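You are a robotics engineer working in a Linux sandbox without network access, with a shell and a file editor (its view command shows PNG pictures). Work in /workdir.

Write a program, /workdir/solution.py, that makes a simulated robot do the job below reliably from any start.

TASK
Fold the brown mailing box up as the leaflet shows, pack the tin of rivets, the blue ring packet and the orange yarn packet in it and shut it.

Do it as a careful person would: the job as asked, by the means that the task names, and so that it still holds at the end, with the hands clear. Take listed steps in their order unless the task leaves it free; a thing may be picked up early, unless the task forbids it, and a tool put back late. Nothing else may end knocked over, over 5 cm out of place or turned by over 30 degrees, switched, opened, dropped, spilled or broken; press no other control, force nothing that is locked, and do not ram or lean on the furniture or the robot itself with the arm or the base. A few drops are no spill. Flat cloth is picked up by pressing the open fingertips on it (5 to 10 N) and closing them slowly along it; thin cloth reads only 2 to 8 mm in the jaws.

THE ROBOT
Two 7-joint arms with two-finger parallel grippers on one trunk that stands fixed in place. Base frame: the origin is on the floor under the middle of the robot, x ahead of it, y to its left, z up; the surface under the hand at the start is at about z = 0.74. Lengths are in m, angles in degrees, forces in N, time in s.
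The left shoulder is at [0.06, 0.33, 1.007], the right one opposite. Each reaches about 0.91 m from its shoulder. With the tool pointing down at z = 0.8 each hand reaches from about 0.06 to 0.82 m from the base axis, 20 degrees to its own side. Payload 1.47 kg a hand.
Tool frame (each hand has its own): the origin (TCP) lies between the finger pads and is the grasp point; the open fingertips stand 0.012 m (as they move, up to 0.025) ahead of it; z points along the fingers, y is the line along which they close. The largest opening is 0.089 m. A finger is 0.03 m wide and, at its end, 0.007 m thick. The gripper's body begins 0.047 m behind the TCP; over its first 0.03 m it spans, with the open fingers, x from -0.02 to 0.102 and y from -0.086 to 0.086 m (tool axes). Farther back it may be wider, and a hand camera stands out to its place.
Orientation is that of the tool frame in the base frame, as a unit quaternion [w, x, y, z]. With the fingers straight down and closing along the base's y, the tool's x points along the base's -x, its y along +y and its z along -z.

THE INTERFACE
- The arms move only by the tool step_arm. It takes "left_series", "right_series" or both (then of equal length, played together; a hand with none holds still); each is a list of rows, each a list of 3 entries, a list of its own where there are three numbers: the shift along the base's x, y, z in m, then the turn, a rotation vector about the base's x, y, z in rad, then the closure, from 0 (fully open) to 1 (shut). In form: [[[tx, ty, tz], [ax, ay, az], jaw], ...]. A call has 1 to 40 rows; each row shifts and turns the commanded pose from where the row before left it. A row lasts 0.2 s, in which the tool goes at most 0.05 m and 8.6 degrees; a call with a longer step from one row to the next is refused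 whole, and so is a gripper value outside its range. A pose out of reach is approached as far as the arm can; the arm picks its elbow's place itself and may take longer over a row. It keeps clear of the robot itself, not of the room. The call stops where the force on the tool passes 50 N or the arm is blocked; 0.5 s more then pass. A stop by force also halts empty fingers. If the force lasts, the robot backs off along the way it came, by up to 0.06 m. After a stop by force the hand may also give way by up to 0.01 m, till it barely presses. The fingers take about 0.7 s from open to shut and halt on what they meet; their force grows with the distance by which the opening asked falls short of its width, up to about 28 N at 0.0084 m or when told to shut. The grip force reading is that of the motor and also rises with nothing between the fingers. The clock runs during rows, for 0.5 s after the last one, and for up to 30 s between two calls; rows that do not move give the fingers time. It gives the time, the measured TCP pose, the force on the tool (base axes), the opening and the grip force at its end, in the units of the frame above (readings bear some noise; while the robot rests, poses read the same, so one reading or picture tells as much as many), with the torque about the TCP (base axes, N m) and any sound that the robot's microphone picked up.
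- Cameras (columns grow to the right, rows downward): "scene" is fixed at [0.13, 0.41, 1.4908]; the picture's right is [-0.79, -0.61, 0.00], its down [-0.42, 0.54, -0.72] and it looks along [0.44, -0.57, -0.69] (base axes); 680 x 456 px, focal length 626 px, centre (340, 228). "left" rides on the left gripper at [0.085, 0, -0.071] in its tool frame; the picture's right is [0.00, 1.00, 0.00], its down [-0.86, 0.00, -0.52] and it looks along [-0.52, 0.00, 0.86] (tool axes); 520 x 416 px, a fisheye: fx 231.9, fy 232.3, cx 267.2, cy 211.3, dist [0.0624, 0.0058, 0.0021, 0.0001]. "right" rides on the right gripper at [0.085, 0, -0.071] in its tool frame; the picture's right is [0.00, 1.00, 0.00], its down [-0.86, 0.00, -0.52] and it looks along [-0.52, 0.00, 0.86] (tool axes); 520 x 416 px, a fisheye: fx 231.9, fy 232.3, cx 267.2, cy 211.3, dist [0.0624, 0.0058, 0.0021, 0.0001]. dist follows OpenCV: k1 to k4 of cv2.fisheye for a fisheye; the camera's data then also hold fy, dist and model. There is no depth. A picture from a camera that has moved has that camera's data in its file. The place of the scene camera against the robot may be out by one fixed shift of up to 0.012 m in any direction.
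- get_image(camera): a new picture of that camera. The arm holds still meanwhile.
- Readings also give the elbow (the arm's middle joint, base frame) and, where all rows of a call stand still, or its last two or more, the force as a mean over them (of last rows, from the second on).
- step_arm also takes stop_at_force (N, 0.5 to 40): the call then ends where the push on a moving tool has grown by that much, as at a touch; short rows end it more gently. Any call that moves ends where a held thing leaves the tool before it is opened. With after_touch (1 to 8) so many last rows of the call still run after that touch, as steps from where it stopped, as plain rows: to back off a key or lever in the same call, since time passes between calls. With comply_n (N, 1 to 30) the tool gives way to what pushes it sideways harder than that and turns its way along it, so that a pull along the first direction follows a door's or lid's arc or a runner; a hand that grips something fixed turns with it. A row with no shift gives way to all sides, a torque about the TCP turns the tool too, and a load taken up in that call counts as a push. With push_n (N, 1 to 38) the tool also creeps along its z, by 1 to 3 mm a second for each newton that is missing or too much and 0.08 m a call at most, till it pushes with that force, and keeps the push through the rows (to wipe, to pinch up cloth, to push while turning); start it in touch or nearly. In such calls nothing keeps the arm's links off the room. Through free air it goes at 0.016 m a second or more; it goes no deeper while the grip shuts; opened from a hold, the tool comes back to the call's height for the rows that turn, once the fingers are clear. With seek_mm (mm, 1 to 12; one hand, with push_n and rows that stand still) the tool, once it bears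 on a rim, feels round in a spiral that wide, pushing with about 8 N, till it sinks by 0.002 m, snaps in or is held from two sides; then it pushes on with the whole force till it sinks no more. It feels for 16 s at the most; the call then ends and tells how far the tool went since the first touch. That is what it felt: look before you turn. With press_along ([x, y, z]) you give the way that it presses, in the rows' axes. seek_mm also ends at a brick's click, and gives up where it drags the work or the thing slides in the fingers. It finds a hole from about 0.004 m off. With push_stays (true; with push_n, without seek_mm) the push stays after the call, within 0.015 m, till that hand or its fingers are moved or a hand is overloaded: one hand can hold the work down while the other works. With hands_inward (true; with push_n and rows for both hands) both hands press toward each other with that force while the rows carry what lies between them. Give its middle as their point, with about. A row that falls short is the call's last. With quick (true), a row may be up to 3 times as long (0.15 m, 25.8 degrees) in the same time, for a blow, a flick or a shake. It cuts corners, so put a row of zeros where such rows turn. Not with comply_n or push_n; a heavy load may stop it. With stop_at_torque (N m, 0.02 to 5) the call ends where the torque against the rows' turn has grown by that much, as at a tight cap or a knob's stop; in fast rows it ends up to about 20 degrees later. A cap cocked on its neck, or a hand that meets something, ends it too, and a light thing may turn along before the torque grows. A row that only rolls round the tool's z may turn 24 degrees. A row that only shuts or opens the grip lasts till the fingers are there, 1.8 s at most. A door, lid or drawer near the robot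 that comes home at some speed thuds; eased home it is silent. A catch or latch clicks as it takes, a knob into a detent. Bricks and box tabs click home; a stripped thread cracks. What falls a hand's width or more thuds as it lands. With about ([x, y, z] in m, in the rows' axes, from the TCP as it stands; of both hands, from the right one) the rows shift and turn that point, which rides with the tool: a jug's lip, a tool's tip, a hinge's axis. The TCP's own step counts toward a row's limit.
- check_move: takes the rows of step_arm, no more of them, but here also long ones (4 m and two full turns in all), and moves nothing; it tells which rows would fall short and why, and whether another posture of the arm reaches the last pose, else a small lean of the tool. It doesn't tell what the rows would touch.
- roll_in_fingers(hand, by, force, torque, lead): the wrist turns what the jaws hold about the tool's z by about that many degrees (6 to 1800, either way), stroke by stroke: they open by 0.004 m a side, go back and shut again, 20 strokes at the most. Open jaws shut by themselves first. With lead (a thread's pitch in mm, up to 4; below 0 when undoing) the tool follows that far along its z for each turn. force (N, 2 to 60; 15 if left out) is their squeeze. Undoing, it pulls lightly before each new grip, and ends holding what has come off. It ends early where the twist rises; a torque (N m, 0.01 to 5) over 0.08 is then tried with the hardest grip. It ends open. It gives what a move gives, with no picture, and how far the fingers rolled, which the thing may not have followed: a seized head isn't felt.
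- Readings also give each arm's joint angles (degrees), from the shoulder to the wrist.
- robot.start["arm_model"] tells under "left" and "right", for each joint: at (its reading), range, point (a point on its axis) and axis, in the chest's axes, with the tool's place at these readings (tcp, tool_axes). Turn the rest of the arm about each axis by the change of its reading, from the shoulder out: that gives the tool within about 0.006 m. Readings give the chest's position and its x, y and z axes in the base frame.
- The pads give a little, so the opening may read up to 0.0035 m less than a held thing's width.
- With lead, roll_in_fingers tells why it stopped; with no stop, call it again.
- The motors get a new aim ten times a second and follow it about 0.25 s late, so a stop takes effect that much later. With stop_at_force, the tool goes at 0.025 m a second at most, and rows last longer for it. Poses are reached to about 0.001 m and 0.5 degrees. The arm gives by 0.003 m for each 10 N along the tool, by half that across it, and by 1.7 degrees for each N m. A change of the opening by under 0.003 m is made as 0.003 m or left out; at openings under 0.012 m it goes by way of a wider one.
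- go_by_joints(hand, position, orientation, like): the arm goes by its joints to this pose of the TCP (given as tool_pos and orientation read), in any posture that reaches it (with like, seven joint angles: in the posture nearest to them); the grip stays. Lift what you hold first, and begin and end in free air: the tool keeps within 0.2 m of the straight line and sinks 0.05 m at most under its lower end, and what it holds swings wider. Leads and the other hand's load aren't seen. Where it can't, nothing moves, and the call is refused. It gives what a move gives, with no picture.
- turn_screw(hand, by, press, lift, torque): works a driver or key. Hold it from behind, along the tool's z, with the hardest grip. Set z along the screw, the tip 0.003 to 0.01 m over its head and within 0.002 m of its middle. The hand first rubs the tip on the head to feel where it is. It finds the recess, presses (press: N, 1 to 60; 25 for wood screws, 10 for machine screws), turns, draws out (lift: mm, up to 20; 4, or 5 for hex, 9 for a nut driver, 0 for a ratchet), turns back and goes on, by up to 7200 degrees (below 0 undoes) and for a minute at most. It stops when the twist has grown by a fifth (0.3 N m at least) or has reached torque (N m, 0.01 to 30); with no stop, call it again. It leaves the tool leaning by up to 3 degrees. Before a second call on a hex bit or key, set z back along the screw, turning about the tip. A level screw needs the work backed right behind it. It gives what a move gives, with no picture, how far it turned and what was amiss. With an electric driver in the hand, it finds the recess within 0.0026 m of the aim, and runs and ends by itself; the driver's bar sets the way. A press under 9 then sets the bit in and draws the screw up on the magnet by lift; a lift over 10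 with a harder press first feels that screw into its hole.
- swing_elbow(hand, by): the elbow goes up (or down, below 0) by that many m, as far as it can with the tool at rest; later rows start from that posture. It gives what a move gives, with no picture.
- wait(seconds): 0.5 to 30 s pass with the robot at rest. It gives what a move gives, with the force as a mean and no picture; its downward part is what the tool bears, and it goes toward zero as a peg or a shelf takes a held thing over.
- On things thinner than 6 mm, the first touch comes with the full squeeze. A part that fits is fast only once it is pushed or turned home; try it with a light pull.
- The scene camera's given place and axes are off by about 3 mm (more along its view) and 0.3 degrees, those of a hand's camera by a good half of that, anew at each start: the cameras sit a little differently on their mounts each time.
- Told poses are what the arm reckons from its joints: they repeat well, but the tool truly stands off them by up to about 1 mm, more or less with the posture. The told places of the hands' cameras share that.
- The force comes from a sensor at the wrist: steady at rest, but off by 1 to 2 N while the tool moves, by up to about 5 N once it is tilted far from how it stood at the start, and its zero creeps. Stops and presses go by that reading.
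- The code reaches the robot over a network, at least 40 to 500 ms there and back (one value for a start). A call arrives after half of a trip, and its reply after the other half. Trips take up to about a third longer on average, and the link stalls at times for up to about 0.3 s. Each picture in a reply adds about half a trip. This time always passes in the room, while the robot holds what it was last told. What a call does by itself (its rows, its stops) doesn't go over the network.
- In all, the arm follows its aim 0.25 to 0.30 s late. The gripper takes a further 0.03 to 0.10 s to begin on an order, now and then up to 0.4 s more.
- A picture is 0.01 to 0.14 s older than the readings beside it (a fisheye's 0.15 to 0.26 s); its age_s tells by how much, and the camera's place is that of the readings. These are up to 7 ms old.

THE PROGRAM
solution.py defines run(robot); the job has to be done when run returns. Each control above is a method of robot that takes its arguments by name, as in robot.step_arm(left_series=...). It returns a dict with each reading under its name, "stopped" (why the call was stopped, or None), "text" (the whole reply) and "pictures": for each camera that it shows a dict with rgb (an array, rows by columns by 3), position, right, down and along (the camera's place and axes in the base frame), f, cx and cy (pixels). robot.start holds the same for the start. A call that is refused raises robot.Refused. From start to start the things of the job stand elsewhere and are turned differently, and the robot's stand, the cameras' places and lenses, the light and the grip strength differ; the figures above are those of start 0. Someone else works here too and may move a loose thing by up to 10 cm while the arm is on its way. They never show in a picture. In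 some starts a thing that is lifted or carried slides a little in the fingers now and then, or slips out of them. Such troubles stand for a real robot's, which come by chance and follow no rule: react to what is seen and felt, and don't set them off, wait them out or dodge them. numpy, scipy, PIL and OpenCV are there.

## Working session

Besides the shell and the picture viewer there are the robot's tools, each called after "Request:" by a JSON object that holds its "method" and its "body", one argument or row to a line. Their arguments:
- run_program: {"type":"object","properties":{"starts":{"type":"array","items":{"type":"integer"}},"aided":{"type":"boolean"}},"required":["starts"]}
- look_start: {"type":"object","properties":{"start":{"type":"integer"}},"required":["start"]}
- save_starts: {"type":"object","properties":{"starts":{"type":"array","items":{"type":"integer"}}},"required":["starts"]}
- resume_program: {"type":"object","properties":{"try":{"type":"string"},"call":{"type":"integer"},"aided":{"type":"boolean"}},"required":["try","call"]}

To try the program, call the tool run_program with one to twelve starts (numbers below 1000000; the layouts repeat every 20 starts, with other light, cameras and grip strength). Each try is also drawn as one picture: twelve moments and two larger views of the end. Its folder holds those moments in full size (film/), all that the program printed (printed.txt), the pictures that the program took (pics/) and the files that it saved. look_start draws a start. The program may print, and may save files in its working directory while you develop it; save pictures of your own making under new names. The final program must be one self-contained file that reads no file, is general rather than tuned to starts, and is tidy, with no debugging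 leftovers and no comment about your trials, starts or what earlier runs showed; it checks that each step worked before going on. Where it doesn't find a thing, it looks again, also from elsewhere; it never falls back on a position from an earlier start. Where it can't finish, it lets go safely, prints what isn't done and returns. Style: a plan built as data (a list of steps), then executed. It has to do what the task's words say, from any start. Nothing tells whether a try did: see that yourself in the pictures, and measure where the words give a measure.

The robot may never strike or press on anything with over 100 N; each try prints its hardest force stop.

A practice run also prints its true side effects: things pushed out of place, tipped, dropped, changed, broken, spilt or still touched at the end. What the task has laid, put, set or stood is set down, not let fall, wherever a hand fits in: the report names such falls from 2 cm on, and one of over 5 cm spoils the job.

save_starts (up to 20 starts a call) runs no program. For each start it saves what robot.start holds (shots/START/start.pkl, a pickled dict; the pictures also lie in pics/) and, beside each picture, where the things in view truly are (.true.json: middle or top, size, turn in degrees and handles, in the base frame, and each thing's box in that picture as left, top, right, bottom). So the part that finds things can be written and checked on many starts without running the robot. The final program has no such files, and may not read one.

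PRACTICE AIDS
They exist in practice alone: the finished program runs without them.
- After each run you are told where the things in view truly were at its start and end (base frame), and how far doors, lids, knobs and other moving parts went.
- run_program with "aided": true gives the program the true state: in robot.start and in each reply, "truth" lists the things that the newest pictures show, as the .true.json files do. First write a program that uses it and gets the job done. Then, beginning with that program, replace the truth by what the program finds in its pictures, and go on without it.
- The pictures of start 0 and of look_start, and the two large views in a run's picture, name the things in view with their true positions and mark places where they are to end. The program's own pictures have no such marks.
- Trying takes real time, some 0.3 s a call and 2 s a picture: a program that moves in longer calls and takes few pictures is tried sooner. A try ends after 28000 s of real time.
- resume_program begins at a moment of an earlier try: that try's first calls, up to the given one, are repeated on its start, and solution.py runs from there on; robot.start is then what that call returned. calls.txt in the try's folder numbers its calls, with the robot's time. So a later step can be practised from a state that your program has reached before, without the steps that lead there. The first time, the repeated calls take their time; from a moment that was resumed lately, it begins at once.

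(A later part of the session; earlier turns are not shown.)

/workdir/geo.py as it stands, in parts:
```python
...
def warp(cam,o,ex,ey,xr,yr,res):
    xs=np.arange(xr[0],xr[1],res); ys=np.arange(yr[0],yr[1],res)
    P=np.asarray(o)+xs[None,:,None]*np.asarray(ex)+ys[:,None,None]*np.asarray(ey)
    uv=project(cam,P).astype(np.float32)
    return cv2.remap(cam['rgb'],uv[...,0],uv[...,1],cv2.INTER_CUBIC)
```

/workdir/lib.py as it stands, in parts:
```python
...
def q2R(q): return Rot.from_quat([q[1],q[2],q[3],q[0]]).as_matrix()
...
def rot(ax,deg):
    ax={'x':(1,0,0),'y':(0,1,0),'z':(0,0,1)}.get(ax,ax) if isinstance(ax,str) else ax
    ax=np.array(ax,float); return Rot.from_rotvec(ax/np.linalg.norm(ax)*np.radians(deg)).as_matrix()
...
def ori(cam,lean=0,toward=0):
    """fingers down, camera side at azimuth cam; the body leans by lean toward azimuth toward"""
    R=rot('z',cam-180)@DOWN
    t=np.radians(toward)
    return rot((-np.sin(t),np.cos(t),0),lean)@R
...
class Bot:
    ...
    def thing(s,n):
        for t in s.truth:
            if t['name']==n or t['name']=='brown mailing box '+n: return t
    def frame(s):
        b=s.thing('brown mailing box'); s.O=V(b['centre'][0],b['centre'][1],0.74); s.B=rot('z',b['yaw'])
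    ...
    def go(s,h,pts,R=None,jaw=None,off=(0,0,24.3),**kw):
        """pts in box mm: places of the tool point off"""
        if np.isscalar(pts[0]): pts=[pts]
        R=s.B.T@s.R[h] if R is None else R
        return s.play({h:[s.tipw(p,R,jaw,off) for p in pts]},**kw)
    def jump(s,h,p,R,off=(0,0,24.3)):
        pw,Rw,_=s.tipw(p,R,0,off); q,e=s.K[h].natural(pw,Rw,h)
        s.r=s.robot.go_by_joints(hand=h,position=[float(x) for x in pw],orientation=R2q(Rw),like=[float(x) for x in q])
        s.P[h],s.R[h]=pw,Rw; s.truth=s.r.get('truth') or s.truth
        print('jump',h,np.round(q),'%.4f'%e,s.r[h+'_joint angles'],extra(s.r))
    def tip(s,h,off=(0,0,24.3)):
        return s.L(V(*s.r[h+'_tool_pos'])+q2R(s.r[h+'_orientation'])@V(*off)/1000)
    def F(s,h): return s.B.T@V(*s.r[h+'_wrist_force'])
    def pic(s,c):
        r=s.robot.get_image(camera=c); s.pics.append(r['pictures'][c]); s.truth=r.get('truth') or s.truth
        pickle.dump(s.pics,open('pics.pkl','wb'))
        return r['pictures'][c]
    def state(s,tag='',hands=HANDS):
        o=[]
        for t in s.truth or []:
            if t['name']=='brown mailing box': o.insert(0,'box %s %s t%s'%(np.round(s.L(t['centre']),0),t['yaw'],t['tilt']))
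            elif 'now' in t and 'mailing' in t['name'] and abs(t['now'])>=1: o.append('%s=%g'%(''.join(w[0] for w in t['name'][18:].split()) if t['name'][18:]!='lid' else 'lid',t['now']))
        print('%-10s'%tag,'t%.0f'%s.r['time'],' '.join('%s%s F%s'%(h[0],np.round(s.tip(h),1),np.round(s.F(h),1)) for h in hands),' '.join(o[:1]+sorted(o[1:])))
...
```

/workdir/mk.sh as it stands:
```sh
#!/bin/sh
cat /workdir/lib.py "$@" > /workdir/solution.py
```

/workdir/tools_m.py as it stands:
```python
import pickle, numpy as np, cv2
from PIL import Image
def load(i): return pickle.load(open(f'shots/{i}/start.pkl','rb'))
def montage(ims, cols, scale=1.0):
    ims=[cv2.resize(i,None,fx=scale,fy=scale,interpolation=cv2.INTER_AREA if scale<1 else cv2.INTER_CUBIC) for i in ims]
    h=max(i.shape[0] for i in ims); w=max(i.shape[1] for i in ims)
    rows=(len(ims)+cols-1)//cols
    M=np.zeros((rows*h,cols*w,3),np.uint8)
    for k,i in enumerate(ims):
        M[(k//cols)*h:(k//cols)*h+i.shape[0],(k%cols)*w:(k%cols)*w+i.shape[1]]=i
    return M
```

```bash
cd /workdir; head -9 $(ls -d runs/*|tail -1)/printed.txt | cut -c1-300
```

```text
jump right [  28.  -26.   -1.  151.   -1.   55. -152.] 0.0000 [29.0, -25.8, -1.9, 150.7, -1.0, 55.2, -152.0] []
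jump left [  17.   25.   16.   97.   22.   55. -161.] 0.0000 [16.4, 25.6, 17.1, 97.2, 21.1, 55.1, -160.0] []
above      t7 l[-30.1 -40.    8.1] F[-0.1  0.2 -0.2] r[150.6  30.   30.4] F[-0.2  0.1 -0.2] box [0. 0. 1.] -180.0 t0
hold       t8 l[-31.9 -38.7   4.6] F[ 5.  -4.  15.9] r[150.8  29.9  30.5] F[-0.2  0.  -0.1] box [-2.  1.  1.] -180.0 t0
table      t12 l[-32.5 -38.1   4.5] F[ 5.2 -4.  18.3] r[145.9  29.9   0.2] F[-0.5  0.1  0. ] box [-2.  2.  1.] -180.0 t0
up         t13 l[-32.6 -38.2   4.7] F[ 5.5 -4.3 18.8] r[138.4  30.2   0.7] F[-0.4  0.2 -0.2] box [-2.  2.  1.] -180.0 t0
edge       t14 l[-32.7 -38.1   4.7] F[ 5.  -3.8 18.2] r[134.   30.3   0.7] F[ 0.2 -0.1 -0.2] box [-2.  2.  1.] -180.0 t0
arc5       t16 l[-32.8 -38.    4.7] F[ 4.9 -3.6 18.3] r[133.5  30.1   4.6] F[-0.3  0.   0. ] box [-3.  2.  1.] -180.0 t0 rs=1.3
arc10      t17 l[-32.8 -38.    4.7] F[ 4.5 -3.4 17.7] r[132.6  29.5   8.6] F[-0.5  0.2  0. ] box [-3.  2.  1.] -180.0 t0 rs=1.3
```

```bash
cd /workdir; cat > e1.py <<'E'
def run(robot):
    b=Bot(robot); b.frame()
    b.jump('right',(150,30,150),ori(0))
    b.go('right',(150,30,30),ori(0),1)
    Rh=ori(0,25,-110)
    b.jump('left',(-30,-100,150),Rh)
    b.go('left',[(-30,-40,120),(-30,-40,8)],Rh,1); b.state('above')
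    b.go('left',(-30,-40,1),step=0.002,still=1); b.state('hold')
    b.go('right',(142,30,4))
    b.go('right',(142,30,0.7),step=0.001); b.state('up')
    b.frame()
    for x0 in (136,135,134,133):
        b.go('right',(x0,30,0.7),step=0.001); b.state('edge')
        if b.F('right')[0]>4: break
    z=0.7
    for th in (5,10,20,30,45,60,75,90):
        t=np.radians(th)
        b.go('right',(x0-45*(1-np.cos(t)),30,z+min(45*np.sin(t),34)),step=0.003); b.state('arc%d'%th)
    b.pic('scene')
    b.go('right',(x0,30,34),step=0.01,still=3); b.state('back')
    for x in (80,70,60,50):
        b.go('right',(x,30,30),step=0.01,still=2); b.state('over')
        b.go('right',(x0,30,30),step=0.01,still=3); b.state('back')
    b.r=robot.wait(seconds=10); b.truth=b.r['truth']; b.state('waited')
    b.pic('scene')
E
./mk.sh e1.py; cat > last.sh <<'E'
#!/bin/sh
cat $(ls -d /workdir/runs/*|sort -V|tail -1)/printed.txt | cut -c1-260
E
chmod +x last.sh
```

```text
(no output)
```

Request:
{"method": "run_program", "body": {
  "starts": [14],
  "aided": true
}}

```text
start 14: the program ran to its end; ended at 61 s after 31 calls; force stops 0; side effects: spares box is still touched; picture: runs/007_start14/film.png
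truly, at the start (base frame, m): brown mailing box middle [0.496, -0.154, 0.741], turned -180.0 degrees; tin of rivets middle [0.502, 0.196, 0.754], turned -89.0 degrees; brown mailing box inside top [0.496, -0.156, 0.743], turned -180.0 degrees; blue ring packet middle [0.582, 0.197, 0.754], turned -89.0 degrees; orange yarn packet middle [0.66, 0.198, 0.754], turned -89.0 degrees; brown mailing box right side middle [0.397, -0.155, 0.741], turned to -0.0 degrees (shut 90.0, open 0.0); brown mailing box right back ear middle [0.398, -0.253, 0.741], turned to 0.0 degrees (shut 90.0, open 0.0); brown mailing box back wall middle [0.497, -0.253, 0.741], turned to -0.0 degrees (shut 90.0, open 0.0); brown mailing box right front ear middle [0.396, -0.053, 0.741], turned to -0.0 degrees (shut 90.0, open 0.0); brown mailing box front wall middle [0.496, -0.055, 0.741], turned to -0.0 degrees (shut 90.0, open 0.0); brown mailing box wall top middle [0.495, -0.029, 0.741], turned to -0.0 degrees (shut 90.0, open 0.0); brown mailing box left side middle [0.595, -0.153, 0.741], turned to -0.0 degrees (shut 90.0, open 0.0); brown mailing box right lid wing middle [0.408, -0.351, 0.741], turned to 0.0 degrees (shut 90.0, open 0.0); brown mailing box inner wall middle [0.495, -0.003, 0.741], turned to 0.0 degrees (shut 90.0, open 0.0); brown mailing box left back ear middle [0.596, -0.252, 0.741], turned to 0.0 degrees (shut 90.0, open 0.0); brown mailing box lid middle [0.497, -0.347, 0.741], turned to 0.0 degrees (shut 90.0, open 0.0)
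truly, at the end (base frame, m): brown mailing box middle [0.499, -0.155, 0.741], turned -179.0 degrees; tin of rivets middle [0.502, 0.196, 0.754], turned -89.0 degrees; brown mailing box inside top [0.499, -0.156, 0.743], turned -179.0 degrees; blue ring packet middle [0.582, 0.197, 0.754], turned -89.0 degrees; orange yarn packet middle [0.66, 0.198, 0.754], turned -89.0 degrees; brown mailing box front wall middle [0.497, -0.055, 0.741], turned to 0.0 degrees (shut 90.0, open 0.0); brown mailing box right side middle [0.4, -0.156, 0.742], turned to 1.0 degrees (shut 90.0, open 0.0); brown mailing box left side middle [0.598, -0.153, 0.742], turned to 0.1 degrees (shut 90.0, open 0.0); brown mailing box wall top middle [0.497, -0.03, 0.742], turned to -0.0 degrees (shut 90.0, open 0.0); brown mailing box left front ear middle [0.596, -0.051, 0.742], turned to 0.0 degrees (shut 90.0, open 0.0); brown mailing box right back ear middle [0.402, -0.255, 0.742], turned to 0.0 degrees (shut 90.0, open 0.0); brown mailing box inner wall middle [0.496, -0.004, 0.742], turned to -0.0 degrees (shut 90.0, open 0.0); brown mailing box right front ear middle [0.398, -0.055, 0.742], turned to -0.0 degrees (shut 90.0, open 0.0); brown mailing box back wall middle [0.501, -0.254, 0.741], turned to 0.0 degrees (shut 90.0, open 0.0); brown mailing box left back ear middle [0.6, -0.252, 0.742], turned to 0.0 degrees (shut 90.0, open 0.0); brown mailing box right lid wing middle [0.413, -0.352, 0.742], turned to -0.0 degrees (shut 90.0, open 0.0)
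truly, parts that move: brown mailing box right side turns from 90 (shut) to 0 (open) degrees: -0 at the start, -0 to 2.3 on the way, 1 at the end; brown mailing box right back ear turns from 90 (shut) to 0 (open) degrees: 0 at the start, 0 to 0 on the way, 0 at the end; brown mailing box back wall turns from 90 (shut) to 0 (open) degrees: -0 at the start, -0 to -0 on the way, 0 at the end; brown mailing box right front ear turns from 90 (shut) to 0 (open) degrees: -0 at the start, -0 to -0 on the way, -0 at the end; brown mailing box front wall turns from 90 (shut) to 0 (open) degrees: -0 at the start, -0 to -0 on the way, 0 at the end; brown mailing box wall top turns from 90 (shut) to 0 (open) degrees: -0 at the start, -0 to -0 on the way, -0 at the end; brown mailing box left side turns from 90 (shut) to 0 (open) degrees: -0 at the start, -0 to 0.1 on the way, 0.1 at the end; brown mailing box right lid wing turns from 90 (shut) to 0 (open) degrees: 0 at the start, 0 to 0 on the way, -0 at the end
ge       t15 l[-31.1 -39.6   5.3] F[-0.4  0.1  4.9] r[134.6  30.6   1.1] F[2.6 0.8 0. ] box [-1.  0.  1.] -179.0 t0
edge       t16 l[-31.7 -39.9   5.3] F[-0.9 -0.1  4.8] r[134.   30.6   0.8] F[3.3 1.2 0.2] box [-2.  0.  1.] -179.0 t0
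arc5       t18 l[-31.8 -39.7   5.3] F[-1.4 -0.7  4.5] r[133.6  30.1   4.3] F[ 1.6  1.  -1. ] box [-2.  0.  1.] -179.0 t0 rs=2.3
arc10      t18 l[-31.8 -39.7   5.3] F[-1.5 -0.2  4.6] r[131.5  29.8   8.6] F[-0.3  0.  -0.2] box [-2.  0.  1.] -179.0 t0 rs=1.1
arc20      t20 l[-31.7 -39.6   5.3] F[-1.5 -0.3  4.6] r[130.3  29.7  15.6] F[-0.1  0.1 -0.3] box [-2.  1.  1.] -179.0 t0 rs=1.1
arc30      t21 l[-31.7 -39.6   5.4] F[-1.4 -0.3  4.5] r[126.9  30.   23.2] F[-0.  -0.1 -0.2] box [-2.  1.  1.] -179.0 t0 rs=1.1
arc45      t23 l[-31.6 -39.6   5.3] F[-1.4 -0.4  4.6] r[118.9  29.7  32.7] F[-0.6 -0.1 -0.6] box [-2.  1.  1.] -179.0 t0 rs=1.1
arc60      t24 l[-31.6 -39.6   5.3] F[-1.2 -0.3  4.7] r[110.2  29.9  34.2] F[-0.3 -0.2 -0.2] box [-2.  1.  1.] -179.0 t0 rs=1.1
arc75      t25 l[-31.6 -39.6   5.3] F[-1.3 -0.2  4.5] r[99.6 29.8 34.4] F[-0.2 -0.1 -0.5] box [-2.  1.  1.] -179.0 t0 rs=1.1
arc90      t27 l[-31.6 -39.6   5.3] F[-1.1 -0.2  4.7] r[88.1 29.8 34.5] F[-0.3 -0.3 -0.4] box [-2.  1.  1.] -179.0 t0 rs=1.1
back       t29 l[-31.5 -39.5   5.3] F[-1.3 -0.3  4.7] r[132.8  29.9  33.7] F[-0.3 -0.2 -0.5] box [-2.  1.  1.] -179.0 t0 rs=1
over       t32 l[-31.5 -39.5   5.3] F[-1.1 -0.1  4.7] r[80.2 30.  30. ] F[-0.3  0.1  0. ] box [-2.  1.  1.] -179.0 t0 rs=1
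back       t34 l[-31.4 -39.5   5.3] F[-1.1 -0.2  4.7] r[132.5  29.9  29.8] F[-0.5 -0.1 -0.2] box [-2.  1.  1.] -179.0 t0 rs=1
over       t36 l[-31.4 -39.5   5.3] F[-1.  -0.4  4.8] r[70.1 30.2 30.1] F[-0.1  0.  -0.4] box [-2.  1.  1.] -179.0 t0 rs=1
back       t39 l[-31.3 -39.5   5.3] F[-0.9 -0.3  4.8] r[132.8  29.9  29.3] F[-0.6  0.  -0.5] box [-2.  1.  1.] -179.0 t0 rs=1
over       t42 l[-31.3 -39.4   5.3] F[-0.8 -0.2  4.8] r[60.2 29.9 29.8] F[-0.3  0.4 -0.2] box [-2.  1.  1.] -179.0 t0 rs=1
back       t45 l[-31.3 -39.4   5.3] F[-0.8 -0.2  4.8] r[132.7  29.7  29.9] F[-0.6 -0.1 -0.2] box [-2.  1.  1.] -179.0 t0 rs=1
over       t47 l[-31.1 -39.5   5.3] F[-0.8 -0.1  4.8] r[50.2 29.9 30. ] F[-0.3 -0.1 -0.3] box [-2.  1.  1.] -179.0 t0 rs=1
back       t50 l[-31.1 -39.5   5.3] F[-0.7 -0.3  4.8] r[132.8  30.1  29.6] F[-0.6 -0.1  0. ] box [-2.  1.  1.] -179.0 t0 rs=1
waited     t61 l[-31.  -39.4   5.3] F[-0.7 -0.2  4.8] r[132.7  30.2  29.5] F[-0.6  0.1  0. ] box [-2.  1.  1.] -179.0 t0 rs=1
```

```bash
cd /workdir; ./last.sh | head -12
```

```text
jump right [  28.  -26.   -1.  151.   -1.   55. -152.] 0.0000 [28.8, -25.8, -1.8, 150.7, -0.7, 55.0, -152.3] []
jump left [  17.   25.   16.   97.   22.   55. -161.] 0.0000 [16.5, 25.7, 17.0, 97.1, 21.1, 55.2, -160.1] []
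above      t7 l[-30.5 -39.5   8.3] F[-0.2  0.2 -0.4] r[150.4  30.4  30.1] F[ 0.   0.  -0.3] box [0. 0. 1.] -180.0 t0
hold       t9 l[-30.8 -39.5   5.1] F[ 1.4 -1.   6.5] r[150.5  30.4  30.2] F[-0.1  0.  -0.3] box [-1.  0.  1.] -180.0 t0
up         t11 l[-30.9 -39.4   5.2] F[ 1.3 -0.7  5.8] r[142.5  30.1   0.5] F[-0.5 -0.1 -0.2] box [-1.  0.  1.] -180.0 t0
edge       t13 l[-30.1 -39.3   5.2] F[ 0.9 -0.2  5.4] r[136.3  30.1   0.9] F[ 1.2 -0.1 -0.5] box [0. 0. 1.] -180.0 t0
edge       t14 l[-30.6 -39.4   5.3] F[ 0.2 -0.1  5.2] r[135.2  30.5   1.1] F[2.1 0.6 0.3] box [0. 1. 1.] -179.0 t0
edge       t15 l[-31.1 -39.6   5.3] F[-0.4  0.1  4.9] r[134.6  30.6   1.1] F[2.6 0.8 0. ] box [-1.  0.  1.] -179.0 t0
edge       t16 l[-31.7 -39.9   5.3] F[-0.9 -0.1  4.8] r[134.   30.6   0.8] F[3.3 1.2 0.2] box [-2.  0.  1.] -179.0 t0
arc5       t18 l[-31.8 -39.7   5.3] F[-1.4 -0.7  4.5] r[133.6  30.1   4.3] F[ 1.6  1.  -1. ] box [-2.  0.  1.] -179.0 t0 rs=2.3
arc10      t18 l[-31.8 -39.7   5.3] F[-1.5 -0.2  4.6] r[131.5  29.8   8.6] F[-0.3  0.  -0.2] box [-2.  0.  1.] -179.0 t0 rs=1.1
arc20      t20 l[-31.7 -39.6   5.3] F[-1.5 -0.3  4.6] r[130.3  29.7  15.6] F[-0.1  0.1 -0.3] box [-2.  1.  1.] -179.0 t0 rs=1.1
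```

```bash
cd /workdir; cat >> lib.py <<'E'
import builtins
def print(*a):
    with open('log.txt','a') as f: builtins.print(*a,file=f)
E
sed -i 's/printed.txt/log.txt/' last.sh
cat > e1.py <<'E'
def run(robot):
    b=Bot(robot); b.frame()
    b.jump('right',(150,30,150),ori(0))
    b.go('right',(150,30,30),ori(0),1)
    Rh=ori(0,25,-110)
    b.jump('left',(-30,-100,150),Rh)
    b.go('left',[(-30,-40,120),(-30,-40,8)],Rh,1)
    b.go('left',(-30,-40,-9),step=0.002,still=1); b.state('hold')
    for N in (5,8,12):
        b.frame()
        b.go('right',[(142,30,30),(142,30,4)])
        b.go('right',(142,30,0.5),step=0.001)
        x0=134
        for k in range(6):
            b.go('right',(x0,30,0.5),step=0.001)
            f=b.F('right')[0]
            if f>N-0.5: break
            x0-=max(0.5,(N-f)*0.6)
        b.state('edge %.1f'%x0)
        z=0.5
        for th in (4,8,12,20,30,45,60,75,90):
            t=np.radians(th)
            b.go('right',(x0-45*(1-np.cos(t)),30,z+min(45*np.sin(t),34)),step=0.003); b.state('arc%d'%th,['right'])
            if th>=12 and b.thing('right side')['now']<th-10: break
        else: break
    b.pic('scene')
    b.go('right',(135,30,34),step=0.01,still=3); b.state('back',['right'])
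    for x in (80,70,60,50):
        b.go('right',(x,30,30),step=0.01,still=2); b.state('over',['right'])
        b.go('right',(125,30,30),step=0.01,still=3); b.state('back',['right'])
    b.r=robot.wait(seconds=10); b.truth=b.r['truth']; b.state('waited')
    b.pic('scene')
E
./mk.sh e1.py
```

```text
(no output)
```

Request:
{"method": "run_program", "body": {
  "starts": [14],
  "aided": true
}}

```text
start 14: the program ran to its end; ended at 76 s after 44 calls; force stops 0; side effects: spares box is still touched; picture: runs/008_start14/film.png
truly, at the start (base frame, m): brown mailing box middle [0.496, -0.154, 0.741], turned -180.0 degrees; tin of rivets middle [0.502, 0.196, 0.754], turned -89.0 degrees; brown mailing box inside top [0.496, -0.156, 0.743], turned -180.0 degrees; blue ring packet middle [0.582, 0.197, 0.754], turned -89.0 degrees; orange yarn packet middle [0.66, 0.198, 0.754], turned -89.0 degrees; brown mailing box right side middle [0.397, -0.155, 0.741], turned to -0.0 degrees (shut 90.0, open 0.0); brown mailing box right back ear middle [0.398, -0.253, 0.741], turned to 0.0 degrees (shut 90.0, open 0.0); brown mailing box back wall middle [0.497, -0.253, 0.741], turned to -0.0 degrees (shut 90.0, open 0.0); brown mailing box right front ear middle [0.396, -0.053, 0.741], turned to -0.0 degrees (shut 90.0, open 0.0); brown mailing box front wall middle [0.496, -0.055, 0.741], turned to -0.0 degrees (shut 90.0, open 0.0); brown mailing box wall top middle [0.495, -0.029, 0.741], turned to -0.0 degrees (shut 90.0, open 0.0); brown mailing box left side middle [0.595, -0.153, 0.741], turned to -0.0 degrees (shut 90.0, open 0.0); brown mailing box right lid wing middle [0.408, -0.351, 0.741], turned to 0.0 degrees (shut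 90.0, open 0.0); brown mailing box inner wall middle [0.495, -0.003, 0.741], turned to 0.0 degrees (shut 90.0, open 0.0); brown mailing box left back ear middle [0.596, -0.252, 0.741], turned to 0.0 degrees (shut 90.0, open 0.0); brown mailing box lid middle [0.497, -0.347, 0.741], turned to 0.0 degrees (shut 90.0, open 0.0)
truly, at the end (base frame, m): brown mailing box middle [0.506, -0.158, 0.741], turned -176.0 degrees; tin of rivets middle [0.502, 0.196, 0.754], turned -89.0 degrees; brown mailing box inside top [0.506, -0.16, 0.743], turned -176.0 degrees; blue ring packet middle [0.582, 0.197, 0.754], turned -89.0 degrees; orange yarn packet middle [0.66, 0.198, 0.754], turned -89.0 degrees; brown mailing box front wall middle [0.5, -0.059, 0.742], turned to 0.0 degrees (shut 90.0, open 0.0); brown mailing box right side middle [0.407, -0.164, 0.741], turned to -0.0 degrees (shut 90.0, open 0.0); brown mailing box left side middle [0.605, -0.152, 0.742], turned to 0.1 degrees (shut 90.0, open 0.0); brown mailing box wall top middle [0.498, -0.033, 0.742], turned to -0.0 degrees (shut 90.0, open 0.0); brown mailing box left front ear middle [0.599, -0.05, 0.742], turned to 0.0 degrees (shut 90.0, open 0.0); brown mailing box right back ear middle [0.414, -0.263, 0.742], turned to 0.0 degrees (shut 90.0, open 0.0); brown mailing box inner wall middle [0.497, -0.008, 0.742], turned to -0.0 degrees (shut 90.0, open 0.0); brown mailing box right front ear middle [0.401, -0.063, 0.742], turned to 0.0 degrees (shut 90.0, open 0.0); brown mailing box back wall middle [0.513, -0.257, 0.741], turned to 0.0 degrees (shut 90.0, open 0.0); brown mailing box left back ear middle [0.611, -0.25, 0.742], turned to 0.0 degrees (shut 90.0, open 0.0); brown mailing box right lid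 wing middle [0.43, -0.36, 0.742], turned to 0.0 degrees (shut 90.0, open 0.0)
truly, parts that move: brown mailing box right side turns from 90 (shut) to 0 (open) degrees: -0 at the start, -0 to 6.9 on the way, -0 at the end; brown mailing box right back ear turns from 90 (shut) to 0 (open) degrees: 0 at the start, 0 to 0 on the way, 0 at the end; brown mailing box back wall turns from 90 (shut) to 0 (open) degrees: -0 at the start, -0 to -0 on the way, 0 at the end; brown mailing box right front ear turns from 90 (shut) to 0 (open) degrees: -0 at the start, -0 to -0 on the way, 0 at the end; brown mailing box front wall turns from 90 (shut) to 0 (open) degrees: -0 at the start, -0 to -0 on the way, 0 at the end; brown mailing box wall top turns from 90 (shut) to 0 (open) degrees: -0 at the start, -0 to -0 on the way, -0 at the end; brown mailing box left side turns from 90 (shut) to 0 (open) degrees: -0 at the start, -0 to 0.1 on the way, 0.1 at the end; brown mailing box right lid wing turns from 90 (shut) to 0 (open) degrees: 0 at the start, 0 to 0 on the way, 0 at the end
```

```bash
cd /workdir; ./last.sh
```

```text
jump right [  28.  -26.   -1.  151.   -1.   55. -152.] 0.0000 [28.8, -25.8, -1.8, 150.7, -0.7, 55.0, -152.3] []
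jump left [  17.   25.   16.   97.   22.   55. -161.] 0.0000 [16.2, 25.6, 17.2, 97.3, 21.3, 54.9, -160.3] []
hold       t10 l[-31.9 -37.9   4.5] F[ 5.2 -4.6 18.5] r[150.8  30.4  30.8] F[-0.3 -0.1 -0.4] box [-2.  2.  1.] -180.0 t0
edge 132.0 t17 l[-31.7 -39.3   4.3] F[ 2.9 -2.6 16.9] r[134.5  30.7   0.2] F[4.7 0.6 1.8] box [-1.  1.  1.] -180.0 t0
arc4       t18 r[134.   31.    2.1] F[ 3.4  2.1 -0.9] box [-2.  1.  1.] -179.0 t0 rs=2.3
arc8       t19 r[133.9  30.6   5.3] F[ 3.2  0.7 -0.5] box [-2.  1.  1.] -179.0 t0 rs=4
arc12      t20 r[131.   29.9   9.9] F[-0.1  0.   0. ] box [-2.  1.  1.] -179.0 t0
edge 131.1 t26 l[-31.2 -39.3   4.4] F[ 0.6 -0.9 15.5] r[135.4  30.7   0.2] F[8.3 1.4 5. ] box [-1.  0.  1.] -179.0 t0
arc4       t27 r[134.2  31.4   1.4] F[ 5.1  1.4 -1. ] box [-2.  1.  1.] -179.0 t0 rs=1.3
arc8       t28 r[134.2  31.5   4.3] F[ 4.6  1.6 -1.9] box [-2.  1.  1.] -179.0 t0 rs=5.1
arc12      t29 r[132.8  31.3   8.1] F[ 3.2  0.6 -0.8] box [-2.  1.  1.] -178.0 t0 rs=4.9
arc20      t30 r[128.   30.1  15.5] F[-0.1  0.1 -0.3] box [-2.  1.  1.] -178.0 t0
edge 127.3 t39 l[-32.9 -40.7   4.4] F[-3.   0.1 13.9] r[132.8  31.8   0.4] F[11.7  1.7  6.2] box [-3.  0.  1.] -177.0 t0
arc4       t40 r[131.8  32.6   0.7] F[ 7.5  2.3 -0.8] box [-4.  0.  1.] -177.0 t0
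arc8       t41 r[131.4  32.9   3.7] F[ 7.3  2.3 -1.3] box [-4.  0.  1.] -177.0 t0 rs=4.3
arc12      t42 r[131.   33.    5.5] F[ 7.9  2.9 -1.8] box [-4.  0.  1.] -177.0 t0 rs=6.9
arc20      t44 r[123.2  30.8  15.2] F[-0.4  0.  -0.2] box [-5.  0.  1.] -176.0 t0
back       t46 r[134.3  31.3  33.1] F[-0.2  0.3 -0.4] box [-5.  0.  1.] -176.0 t0
over       t48 r[78.9 31.4 29.7] F[-0.1 -0.1 -0.2] box [-5.  0.  1.] -176.0 t0
back       t50 r[124.2  31.   29.7] F[-0.4 -0.2 -0.3] box [-5.  0.  1.] -176.0 t0
over       t52 r[68.6 30.9 29. ] F[-0.3  0.   0. ] box [-5.  0.  1.] -176.0 t0
back       t55 r[123.9  31.3  29.1] F[-0.6 -0.1 -0.3] box [-5.  0.  1.] -176.0 t0
over       t57 r[58.9 30.9 29.1] F[-0.2  0.2 -0.1] box [-5.  0.  1.] -176.0 t0
back       t60 r[123.8  30.7  29.6] F[-0.7  0.1  0. ] box [-5.  0.  1.] -176.0 t0
over       t62 r[48.1 31.2 29.7] F[-0.4  0.2 -0.5] box [-4.  0.  1.] -176.0 t0
back       t65 r[123.3  30.8  29.5] F[-0.5  0.3 -0.2] box [-4.  0.  1.] -176.0 t0
waited     t76 l[-33.  -40.8   4.5] F[-2.6 -0.4 14.4] r[123.4  30.8  29.5] F[-0.5  0.2 -0.3] box [-4.  0.  1.] -176.0 t0
```

```bash
cd /workdir; cat > e1.py <<'E'
def run(robot):
    b=Bot(robot); b.frame()
    # left camera looks along +y(box) horizontally
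    b.jump('right',(0,60,150),ori(0))
    Rh=ori(-90,59,-90)
    Rh=rot('x',59+0)@ori(90)
    b.jump('left',(0,-150,150),ori(90,50,-90))
    b.go('left',(0,-60,60),ori(90,80,-90),0)
    for cam,jaw in ((0,1),(0,0.5),(0,0),(-90,1),(-90,0.5),(-90,0),(-135,0.5),(-180,0)):
        b.go('right',(0,-20,135) if cam in (0,-180) else (0,10,135),ori(cam),jaw,still=4); c=b.pic('left'); c['tp']=b.r['right_tool_pos']; c['tq']=b.r['right_orientation']; c['gap']=b.r['right_finger_gap']
        b.state('x')
    pickle.dump(b.pics,open('pics.pkl','wb'))
E
sed -i 's/(0,-60,60),ori(90,80,-90)/(0,-85,75),ori(90,80,-90)/; s/(0,-20,135) if cam in (0,-180) else (0,10,135)/(0,-60,150) if cam in (0,-180) else (0,-20,150)/' e1.py
./mk.sh e1.py
```

```text
(no output)
```

Request:
{"method": "run_program", "body": {
  "starts": [14],
  "aided": true
}}

```text
start 14: the program ran to its end; ended at 28 s after 19 calls; force stops 0; side effects: none; picture: runs/009_start14/film.png
truly, at the start (base frame, m): brown mailing box middle [0.496, -0.154, 0.741], turned -180.0 degrees; tin of rivets middle [0.502, 0.196, 0.754], turned -89.0 degrees; brown mailing box inside top [0.496, -0.156, 0.743], turned -180.0 degrees; blue ring packet middle [0.582, 0.197, 0.754], turned -89.0 degrees; orange yarn packet middle [0.66, 0.198, 0.754], turned -89.0 degrees; brown mailing box right side middle [0.397, -0.155, 0.741], turned to -0.0 degrees (shut 90.0, open 0.0); brown mailing box right back ear middle [0.398, -0.253, 0.741], turned to 0.0 degrees (shut 90.0, open 0.0); brown mailing box back wall middle [0.497, -0.253, 0.741], turned to -0.0 degrees (shut 90.0, open 0.0); brown mailing box right front ear middle [0.396, -0.053, 0.741], turned to -0.0 degrees (shut 90.0, open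 0.0); brown mailing box front wall middle [0.496, -0.055, 0.741], turned to -0.0 degrees (shut 90.0, open 0.0); brown mailing box wall top middle [0.495, -0.029, 0.741], turned to -0.0 degrees (shut 90.0, open 0.0); brown mailing box left side middle [0.595, -0.153, 0.741], turned to -0.0 degrees (shut 90.0, open 0.0); brown mailing box right lid wing middle [0.408, -0.351, 0.741], turned to 0.0 degrees (shut 90.0, open 0.0); brown mailing box inner wall middle [0.495, -0.003, 0.741], turned to 0.0 degrees (shut 90.0, open 0.0); brown mailing box left back ear middle [0.596, -0.252, 0.741], turned to 0.0 degrees (shut 90.0, open 0.0); brown mailing box lid middle [0.497, -0.347, 0.741], turned to 0.0 degrees (shut 90.0, open 0.0)
truly, at the end (base frame, m): brown mailing box middle [0.496, -0.154, 0.741], turned -180.0 degrees; tin of rivets middle [0.502, 0.196, 0.754], turned -89.0 degrees; brown mailing box inside top [0.496, -0.156, 0.743], turned -180.0 degrees; blue ring packet middle [0.582, 0.197, 0.754], turned -89.0 degrees; orange yarn packet middle [0.66, 0.198, 0.754], turned -89.0 degrees; brown mailing box front wall middle [0.496, -0.055, 0.741], turned to -0.0 degrees (shut 90.0, open 0.0); brown mailing box wall top middle [0.495, -0.029, 0.741], turned to -0.0 degrees (shut 90.0, open 0.0); brown mailing box inner wall middle [0.495, -0.003, 0.741], turned to 0.0 degrees (shut 90.0, open 0.0); brown mailing box left front ear middle [0.595, -0.052, 0.741], turned to -0.0 degrees (shut 90.0, open 0.0); brown mailing box right front ear middle [0.396, -0.053, 0.741], turned to -0.0 degrees (shut 90.0, open 0.0); brown mailing box left side middle [0.595, -0.153, 0.741], turned to -0.0 degrees (shut 90.0, open 0.0); brown mailing box right side middle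 [0.397, -0.155, 0.741], turned to -0.0 degrees (shut 90.0, open 0.0); brown mailing box back wall middle [0.497, -0.253, 0.741], turned to -0.0 degrees (shut 90.0, open 0.0); brown mailing box left back ear middle [0.596, -0.252, 0.741], turned to 0.0 degrees (shut 90.0, open 0.0); brown mailing box right back ear middle [0.398, -0.253, 0.741], turned to 0.0 degrees (shut 90.0, open 0.0); small picking board middle [0.582, 0.197, 0.743], turned -89.0 degrees
truly, parts that move: brown mailing box right side turns from 90 (shut) to 0 (open) degrees: -0 at the start, -0 to -0 on the way, -0 at the end; brown mailing box right back ear turns from 90 (shut) to 0 (open) degrees: 0 at the start, 0 to 0 on the way, 0 at the end; brown mailing box back wall turns from 90 (shut) to 0 (open) degrees: -0 at the start, -0 to -0 on the way, -0 at the end; brown mailing box right front ear turns from 90 (shut) to 0 (open) degrees: -0 at the start, -0 to -0 on the way, -0 at the end; brown mailing box front wall turns from 90 (shut) to 0 (open) degrees: -0 at the start, -0 to -0 on the way, -0 at the end; brown mailing box wall top turns from 90 (shut) to 0 (open) degrees: -0 at the start, -0 to -0 on the way, -0 at the end; brown mailing box left side turns from 90 (shut) to 0 (open) degrees: -0 at the start, -0 to -0 on the way, -0 at the end; brown mailing box right lid wing turns from 90 (shut) to 0 (open) degrees: 0 at the start, 0 to 0 on the way, 0 at the end
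```

```bash
cd /workdir; ./last.sh; cat >> tools_m.py <<'E'
import glob,re
def lastrun(): return sorted(glob.glob('/workdir/runs/*'),key=lambda s:int(re.findall(r'/(\d+)_',s)[-1]))[-1]
def pics(r=None): return pickle.load(open((r or lastrun())+'/pics.pkl','rb'))
E
python3 -c "
from tools_m import *
Image.fromarray(montage([q['rgb'] for q in pics()],4,0.9)).save('v/a.png')"
```

```text
jump right [  13.    0.    1.  126.   -0.   54. -165.] 0.0000 [17.7, 0.0, -2.8, 126.2, 0.0, 53.8, -165.2] []
jump left [  19.   11.    3.  125.   71.   48. -120.] 0.0000 [18.5, 10.8, 4.0, 125.0, 70.4, 47.8, -120.2] []
x          t9 l[  0.2 -85.3  75.1] F[ 0.4  0.1 -0.2] r[  0.1 -60.  150.3] F[ 0.   0.  -0.1] box [0. 0. 1.] -180.0 t0
x          t11 l[  0.3 -85.4  75.1] F[ 0.2  0.2 -0.2] r[  0.1 -60.  150.3] F[ 0.   0.  -0.2] box [0. 0. 1.] -180.0 t0
x          t13 l[  0.2 -85.4  75.1] F[ 0.3  0.2 -0.3] r[  0.1 -60.  150.3] F[ 0.   0.  -0.2] box [0. 0. 1.] -180.0 t0
x          t17 l[  0.3 -85.4  75.1] F[ 0.3  0.2 -0.4] r[  0.2 -20.3 149.7] F[-0.5 -0.2 -0.2] box [0. 0. 1.] -180.0 t0
x          t20 l[  0.3 -85.4  75.1] F[ 0.3  0.1 -0.2] r[  0.2 -20.3 149.7] F[-0.5 -0.1 -0.2] box [0. 0. 1.] -180.0 t0
x          t22 l[  0.2 -85.4  75.1] F[ 0.3 -0.  -0.2] r[  0.2 -20.3 149.7] F[-0.5 -0.1 -0.1] box [0. 0. 1.] -180.0 t0
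x          t25 l[  0.3 -85.4  75.1] F[ 0.3  0.2 -0.3] r[  0.1 -20.2 149.7] F[-0.4  0.1 -0.4] box [0. 0. 1.] -180.0 t0
x          t27 l[  0.3 -85.5  75.1] F[ 0.4  0.2 -0.2] r[  0.4 -60.4 149.9] F[-0.5 -0.3 -0.3] box [0. 0. 1.] -180.0 t0
```

View /workdir/v/a.png

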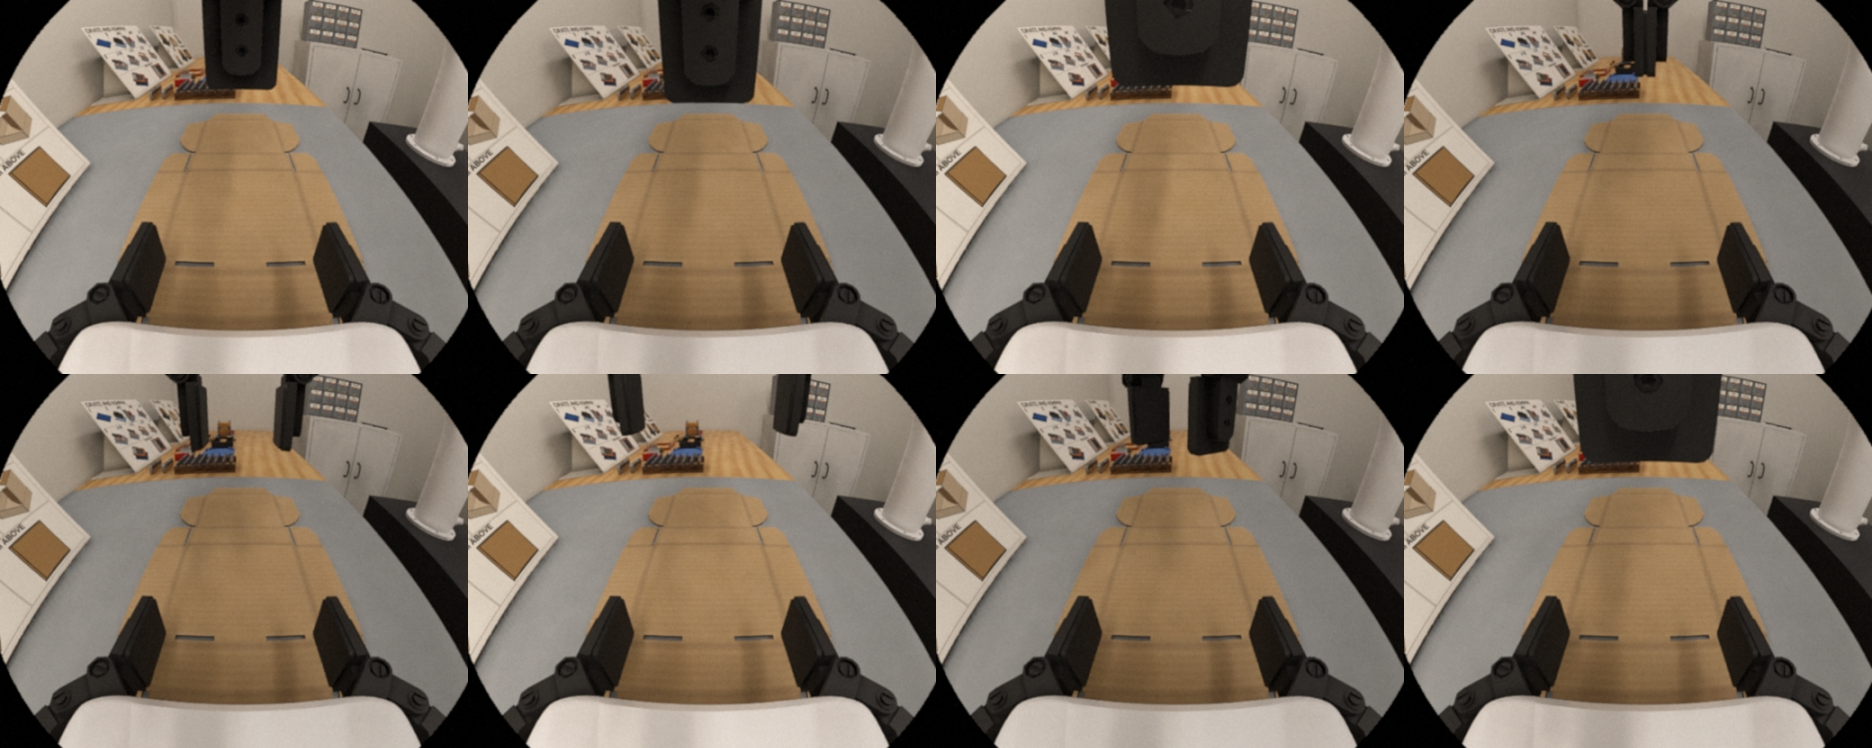

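```bash
cd /workdir; python3 -c "
from tools_m import *; from geo import *
from lib import q2R
P=pics(); ims=[]
for k,ax,dy in ((3,1,0.012),(4,1,0.0),(1,0,0.028)):
    c=P[k]; R=q2R(c['tq']); p=np.array(c['tp'])
    nrm=R[:,1-ax]; nrm=nrm*np.sign((np.array(c['position'])-p)@nrm)
    im=warp(c,p+nrm*dy,R[:,ax],R[:,2],(-0.04,0.04),(-0.025,0.035),0.00015)
    im=np.clip((im/255.)**0.5*300,0,255).astype(np.uint8)
    for u in range(-40,40,5):
        for v in range(-25,35,5): cv2.circle(im,(int((u+40)/0.15),int((v+25)/0.15)),2 if u==0 or v==0 else 1,(255,0,0),-1)
    ims.append(im); print(c['gap'])
Image.fromarray(montage(ims,3)).save('v/a.png')"
cat > e1.py <<'E'
def run(robot):
    b=Bot(robot); b.frame()
    b.jump('right',(170,30,150),ori(90))
    Rh=ori(0,30,-110)
    b.jump('left',(-30,-100,150),Rh)
    b.go('left',[(-30,-40,120),(-30,-40,8)],Rh,1)
    b.go('left',(-30,-40,-9),step=0.002,still=1); b.state('hold')
    for mode,N in (('out',5),('out',9),('pad',5),('pad',9)):
        b.frame()
        if mode=='out': R=ori(90,0,0); jaw=1; off=(0,-6.5,24.3)
        else: R=ori(90,6,0); jaw=0; off=(0,44.4,12.3)
        if (R[:,1][0]>0)!=True: off=(0,-off[1],off[2])
        b.go('right',[(127,30,30),(127,30,4)],R,jaw,off=off,still=3)
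        z=0.5 if mode=='out' else 1.2
        b.go('right',(127,30,z),step=0.001,off=off); b.state('down')
        x0=120
        for k in range(6):
            b.go('right',(x0,30,z),step=0.001,off=off)
            f=b.F('right')[0]
            if f>N-0.5: break
            x0-=max(0.5,(N-f)*0.6)
        b.state('edge %.1f'%x0); print(b.tip('right',off))
        for th in (4,8,12,20,30,45,60,75,90):
            t=np.radians(th)
            b.go('right',(x0-45*(1-np.cos(t)),30,z+min(45*np.sin(t),34)),step=0.003,off=off); b.state('arc%d'%th,['right'])
            if th>=12 and b.thing('right side')['now']<th-10: break
        else: break
    b.pic('scene')
    b.go('right',(125,30,34),step=0.01,still=3,off=off); b.state('back',['right'])
    for x in (70,60,50,40):
        b.go('right',(x,30,25),step=0.01,still=2,off=off); b.state('over',['right'])
        b.go('right',(115,30,25),step=0.01,still=3,off=off); b.state('back',['right'])
    b.r=robot.wait(seconds=10); b.truth=b.r['truth']; b.state('waited')
    b.pic('scene')
E
./mk.sh e1.py
```

```text
0.0
0.0449
0.0439
```

View /workdir/v/a.png

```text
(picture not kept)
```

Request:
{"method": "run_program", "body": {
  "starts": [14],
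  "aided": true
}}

```text
start 14: the program ran to its end; ended at 105 s after 60 calls; force stops 0; side effects: spares box is still touched; picture: runs/010_start14/film.png
truly, at the start (base frame, m): brown mailing box middle [0.496, -0.154, 0.741], turned -180.0 degrees; tin of rivets middle [0.502, 0.196, 0.754], turned -89.0 degrees; brown mailing box inside top [0.496, -0.156, 0.743], turned -180.0 degrees; blue ring packet middle [0.582, 0.197, 0.754], turned -89.0 degrees; orange yarn packet middle [0.66, 0.198, 0.754], turned -89.0 degrees; brown mailing box right side middle [0.397, -0.155, 0.741], turned to -0.0 degrees (shut 90.0, open 0.0); brown mailing box right back ear middle [0.398, -0.253, 0.741], turned to 0.0 degrees (shut 90.0, open 0.0); brown mailing box back wall middle [0.497, -0.253, 0.741], turned to -0.0 degrees (shut 90.0, open 0.0); brown mailing box right front ear middle [0.396, -0.053, 0.741], turned to -0.0 degrees (shut 90.0, open 0.0); brown mailing box front wall middle [0.496, -0.055, 0.741], turned to -0.0 degrees (shut 90.0, open 0.0); brown mailing box wall top middle [0.495, -0.029, 0.741], turned to -0.0 degrees (shut 90.0, open 0.0); brown mailing box left side middle [0.595, -0.153, 0.741], turned to -0.0 degrees (shut 90.0, open 0.0); brown mailing box right lid wing middle [0.408, -0.351, 0.741], turned to 0.0 degrees (shut 90.0, open 0.0); brown mailing box inner wall middle [0.495, -0.003, 0.741], turned to 0.0 degrees (shut 90.0, open 0.0); brown mailing box left back ear middle [0.596, -0.252, 0.741], turned to 0.0 degrees (shut 90.0, open 0.0); brown mailing box lid middle [0.497, -0.347, 0.741], turned to 0.0 degrees (shut 90.0, open 0.0)
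truly, at the end (base frame, m): brown mailing box middle [0.501, -0.158, 0.741], turned 180.0 degrees; tin of rivets middle [0.502, 0.196, 0.754], turned -89.0 degrees; brown mailing box inside top [0.501, -0.159, 0.743], turned 180.0 degrees; blue ring packet middle [0.582, 0.197, 0.754], turned -89.0 degrees; orange yarn packet middle [0.66, 0.198, 0.754], turned -89.0 degrees; brown mailing box right side middle [0.402, -0.158, 0.741], turned to -0.0 degrees (shut 90.0, open 0.0); brown mailing box front wall middle [0.501, -0.058, 0.742], turned to 0.0 degrees (shut 90.0, open 0.0); brown mailing box wall top middle [0.501, -0.032, 0.742], turned to -0.0 degrees (shut 90.0, open 0.0); brown mailing box right back ear middle [0.402, -0.256, 0.742], turned to 0.1 degrees (shut 90.0, open 0.0); brown mailing box left front ear middle [0.6, -0.056, 0.742], turned to 0.0 degrees (shut 90.0, open 0.0); brown mailing box left side middle [0.6, -0.158, 0.741], turned to 0.1 degrees (shut 90.0, open 0.0); brown mailing box back wall middle [0.501, -0.257, 0.741], turned to 0.0 degrees (shut 90.0, open 0.0); brown mailing box inner wall middle [0.501, -0.007, 0.742], turned to -0.0 degrees (shut 90.0, open 0.0); brown mailing box right front ear middle [0.402, -0.056, 0.742], turned to 0.1 degrees (shut 90.0, open 0.0); brown mailing box left back ear middle [0.6, -0.256, 0.742], turned to 0.0 degrees (shut 90.0, open 0.0); brown mailing box right lid wing middle [0.412, -0.354, 0.742], turned to 0.0 degrees (shut 90.0, open 0.0)
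truly, parts that move: brown mailing box right side turns from 90 (shut) to 0 (open) degrees: -0 at the start, -0.1 to -0 on the way, -0 at the end; brown mailing box right back ear turns from 90 (shut) to 0 (open) degrees: 0 at the start, 0 to 0.1 on the way, 0.1 at the end; brown mailing box back wall turns from 90 (shut) to 0 (open) degrees: -0 at the start, -0 to -0 on the way, 0 at the end; brown mailing box right front ear turns from 90 (shut) to 0 (open) degrees: -0 at the start, -0 to 0.1 on the way, 0.1 at the end; brown mailing box front wall turns from 90 (shut) to 0 (open) degrees: -0 at the start, -0 to -0 on the way, 0 at the end; brown mailing box wall top turns from 90 (shut) to 0 (open) degrees: -0 at the start, -0 to -0 on the way, -0 at the end; brown mailing box left side turns from 90 (shut) to 0 (open) degrees: -0 at the start, -0 to 0.1 on the way, 0.1 at the end; brown mailing box right lid wing turns from 90 (shut) to 0 (open) degrees: 0 at the start, 0 to 0 on the way, 0 at the end
```

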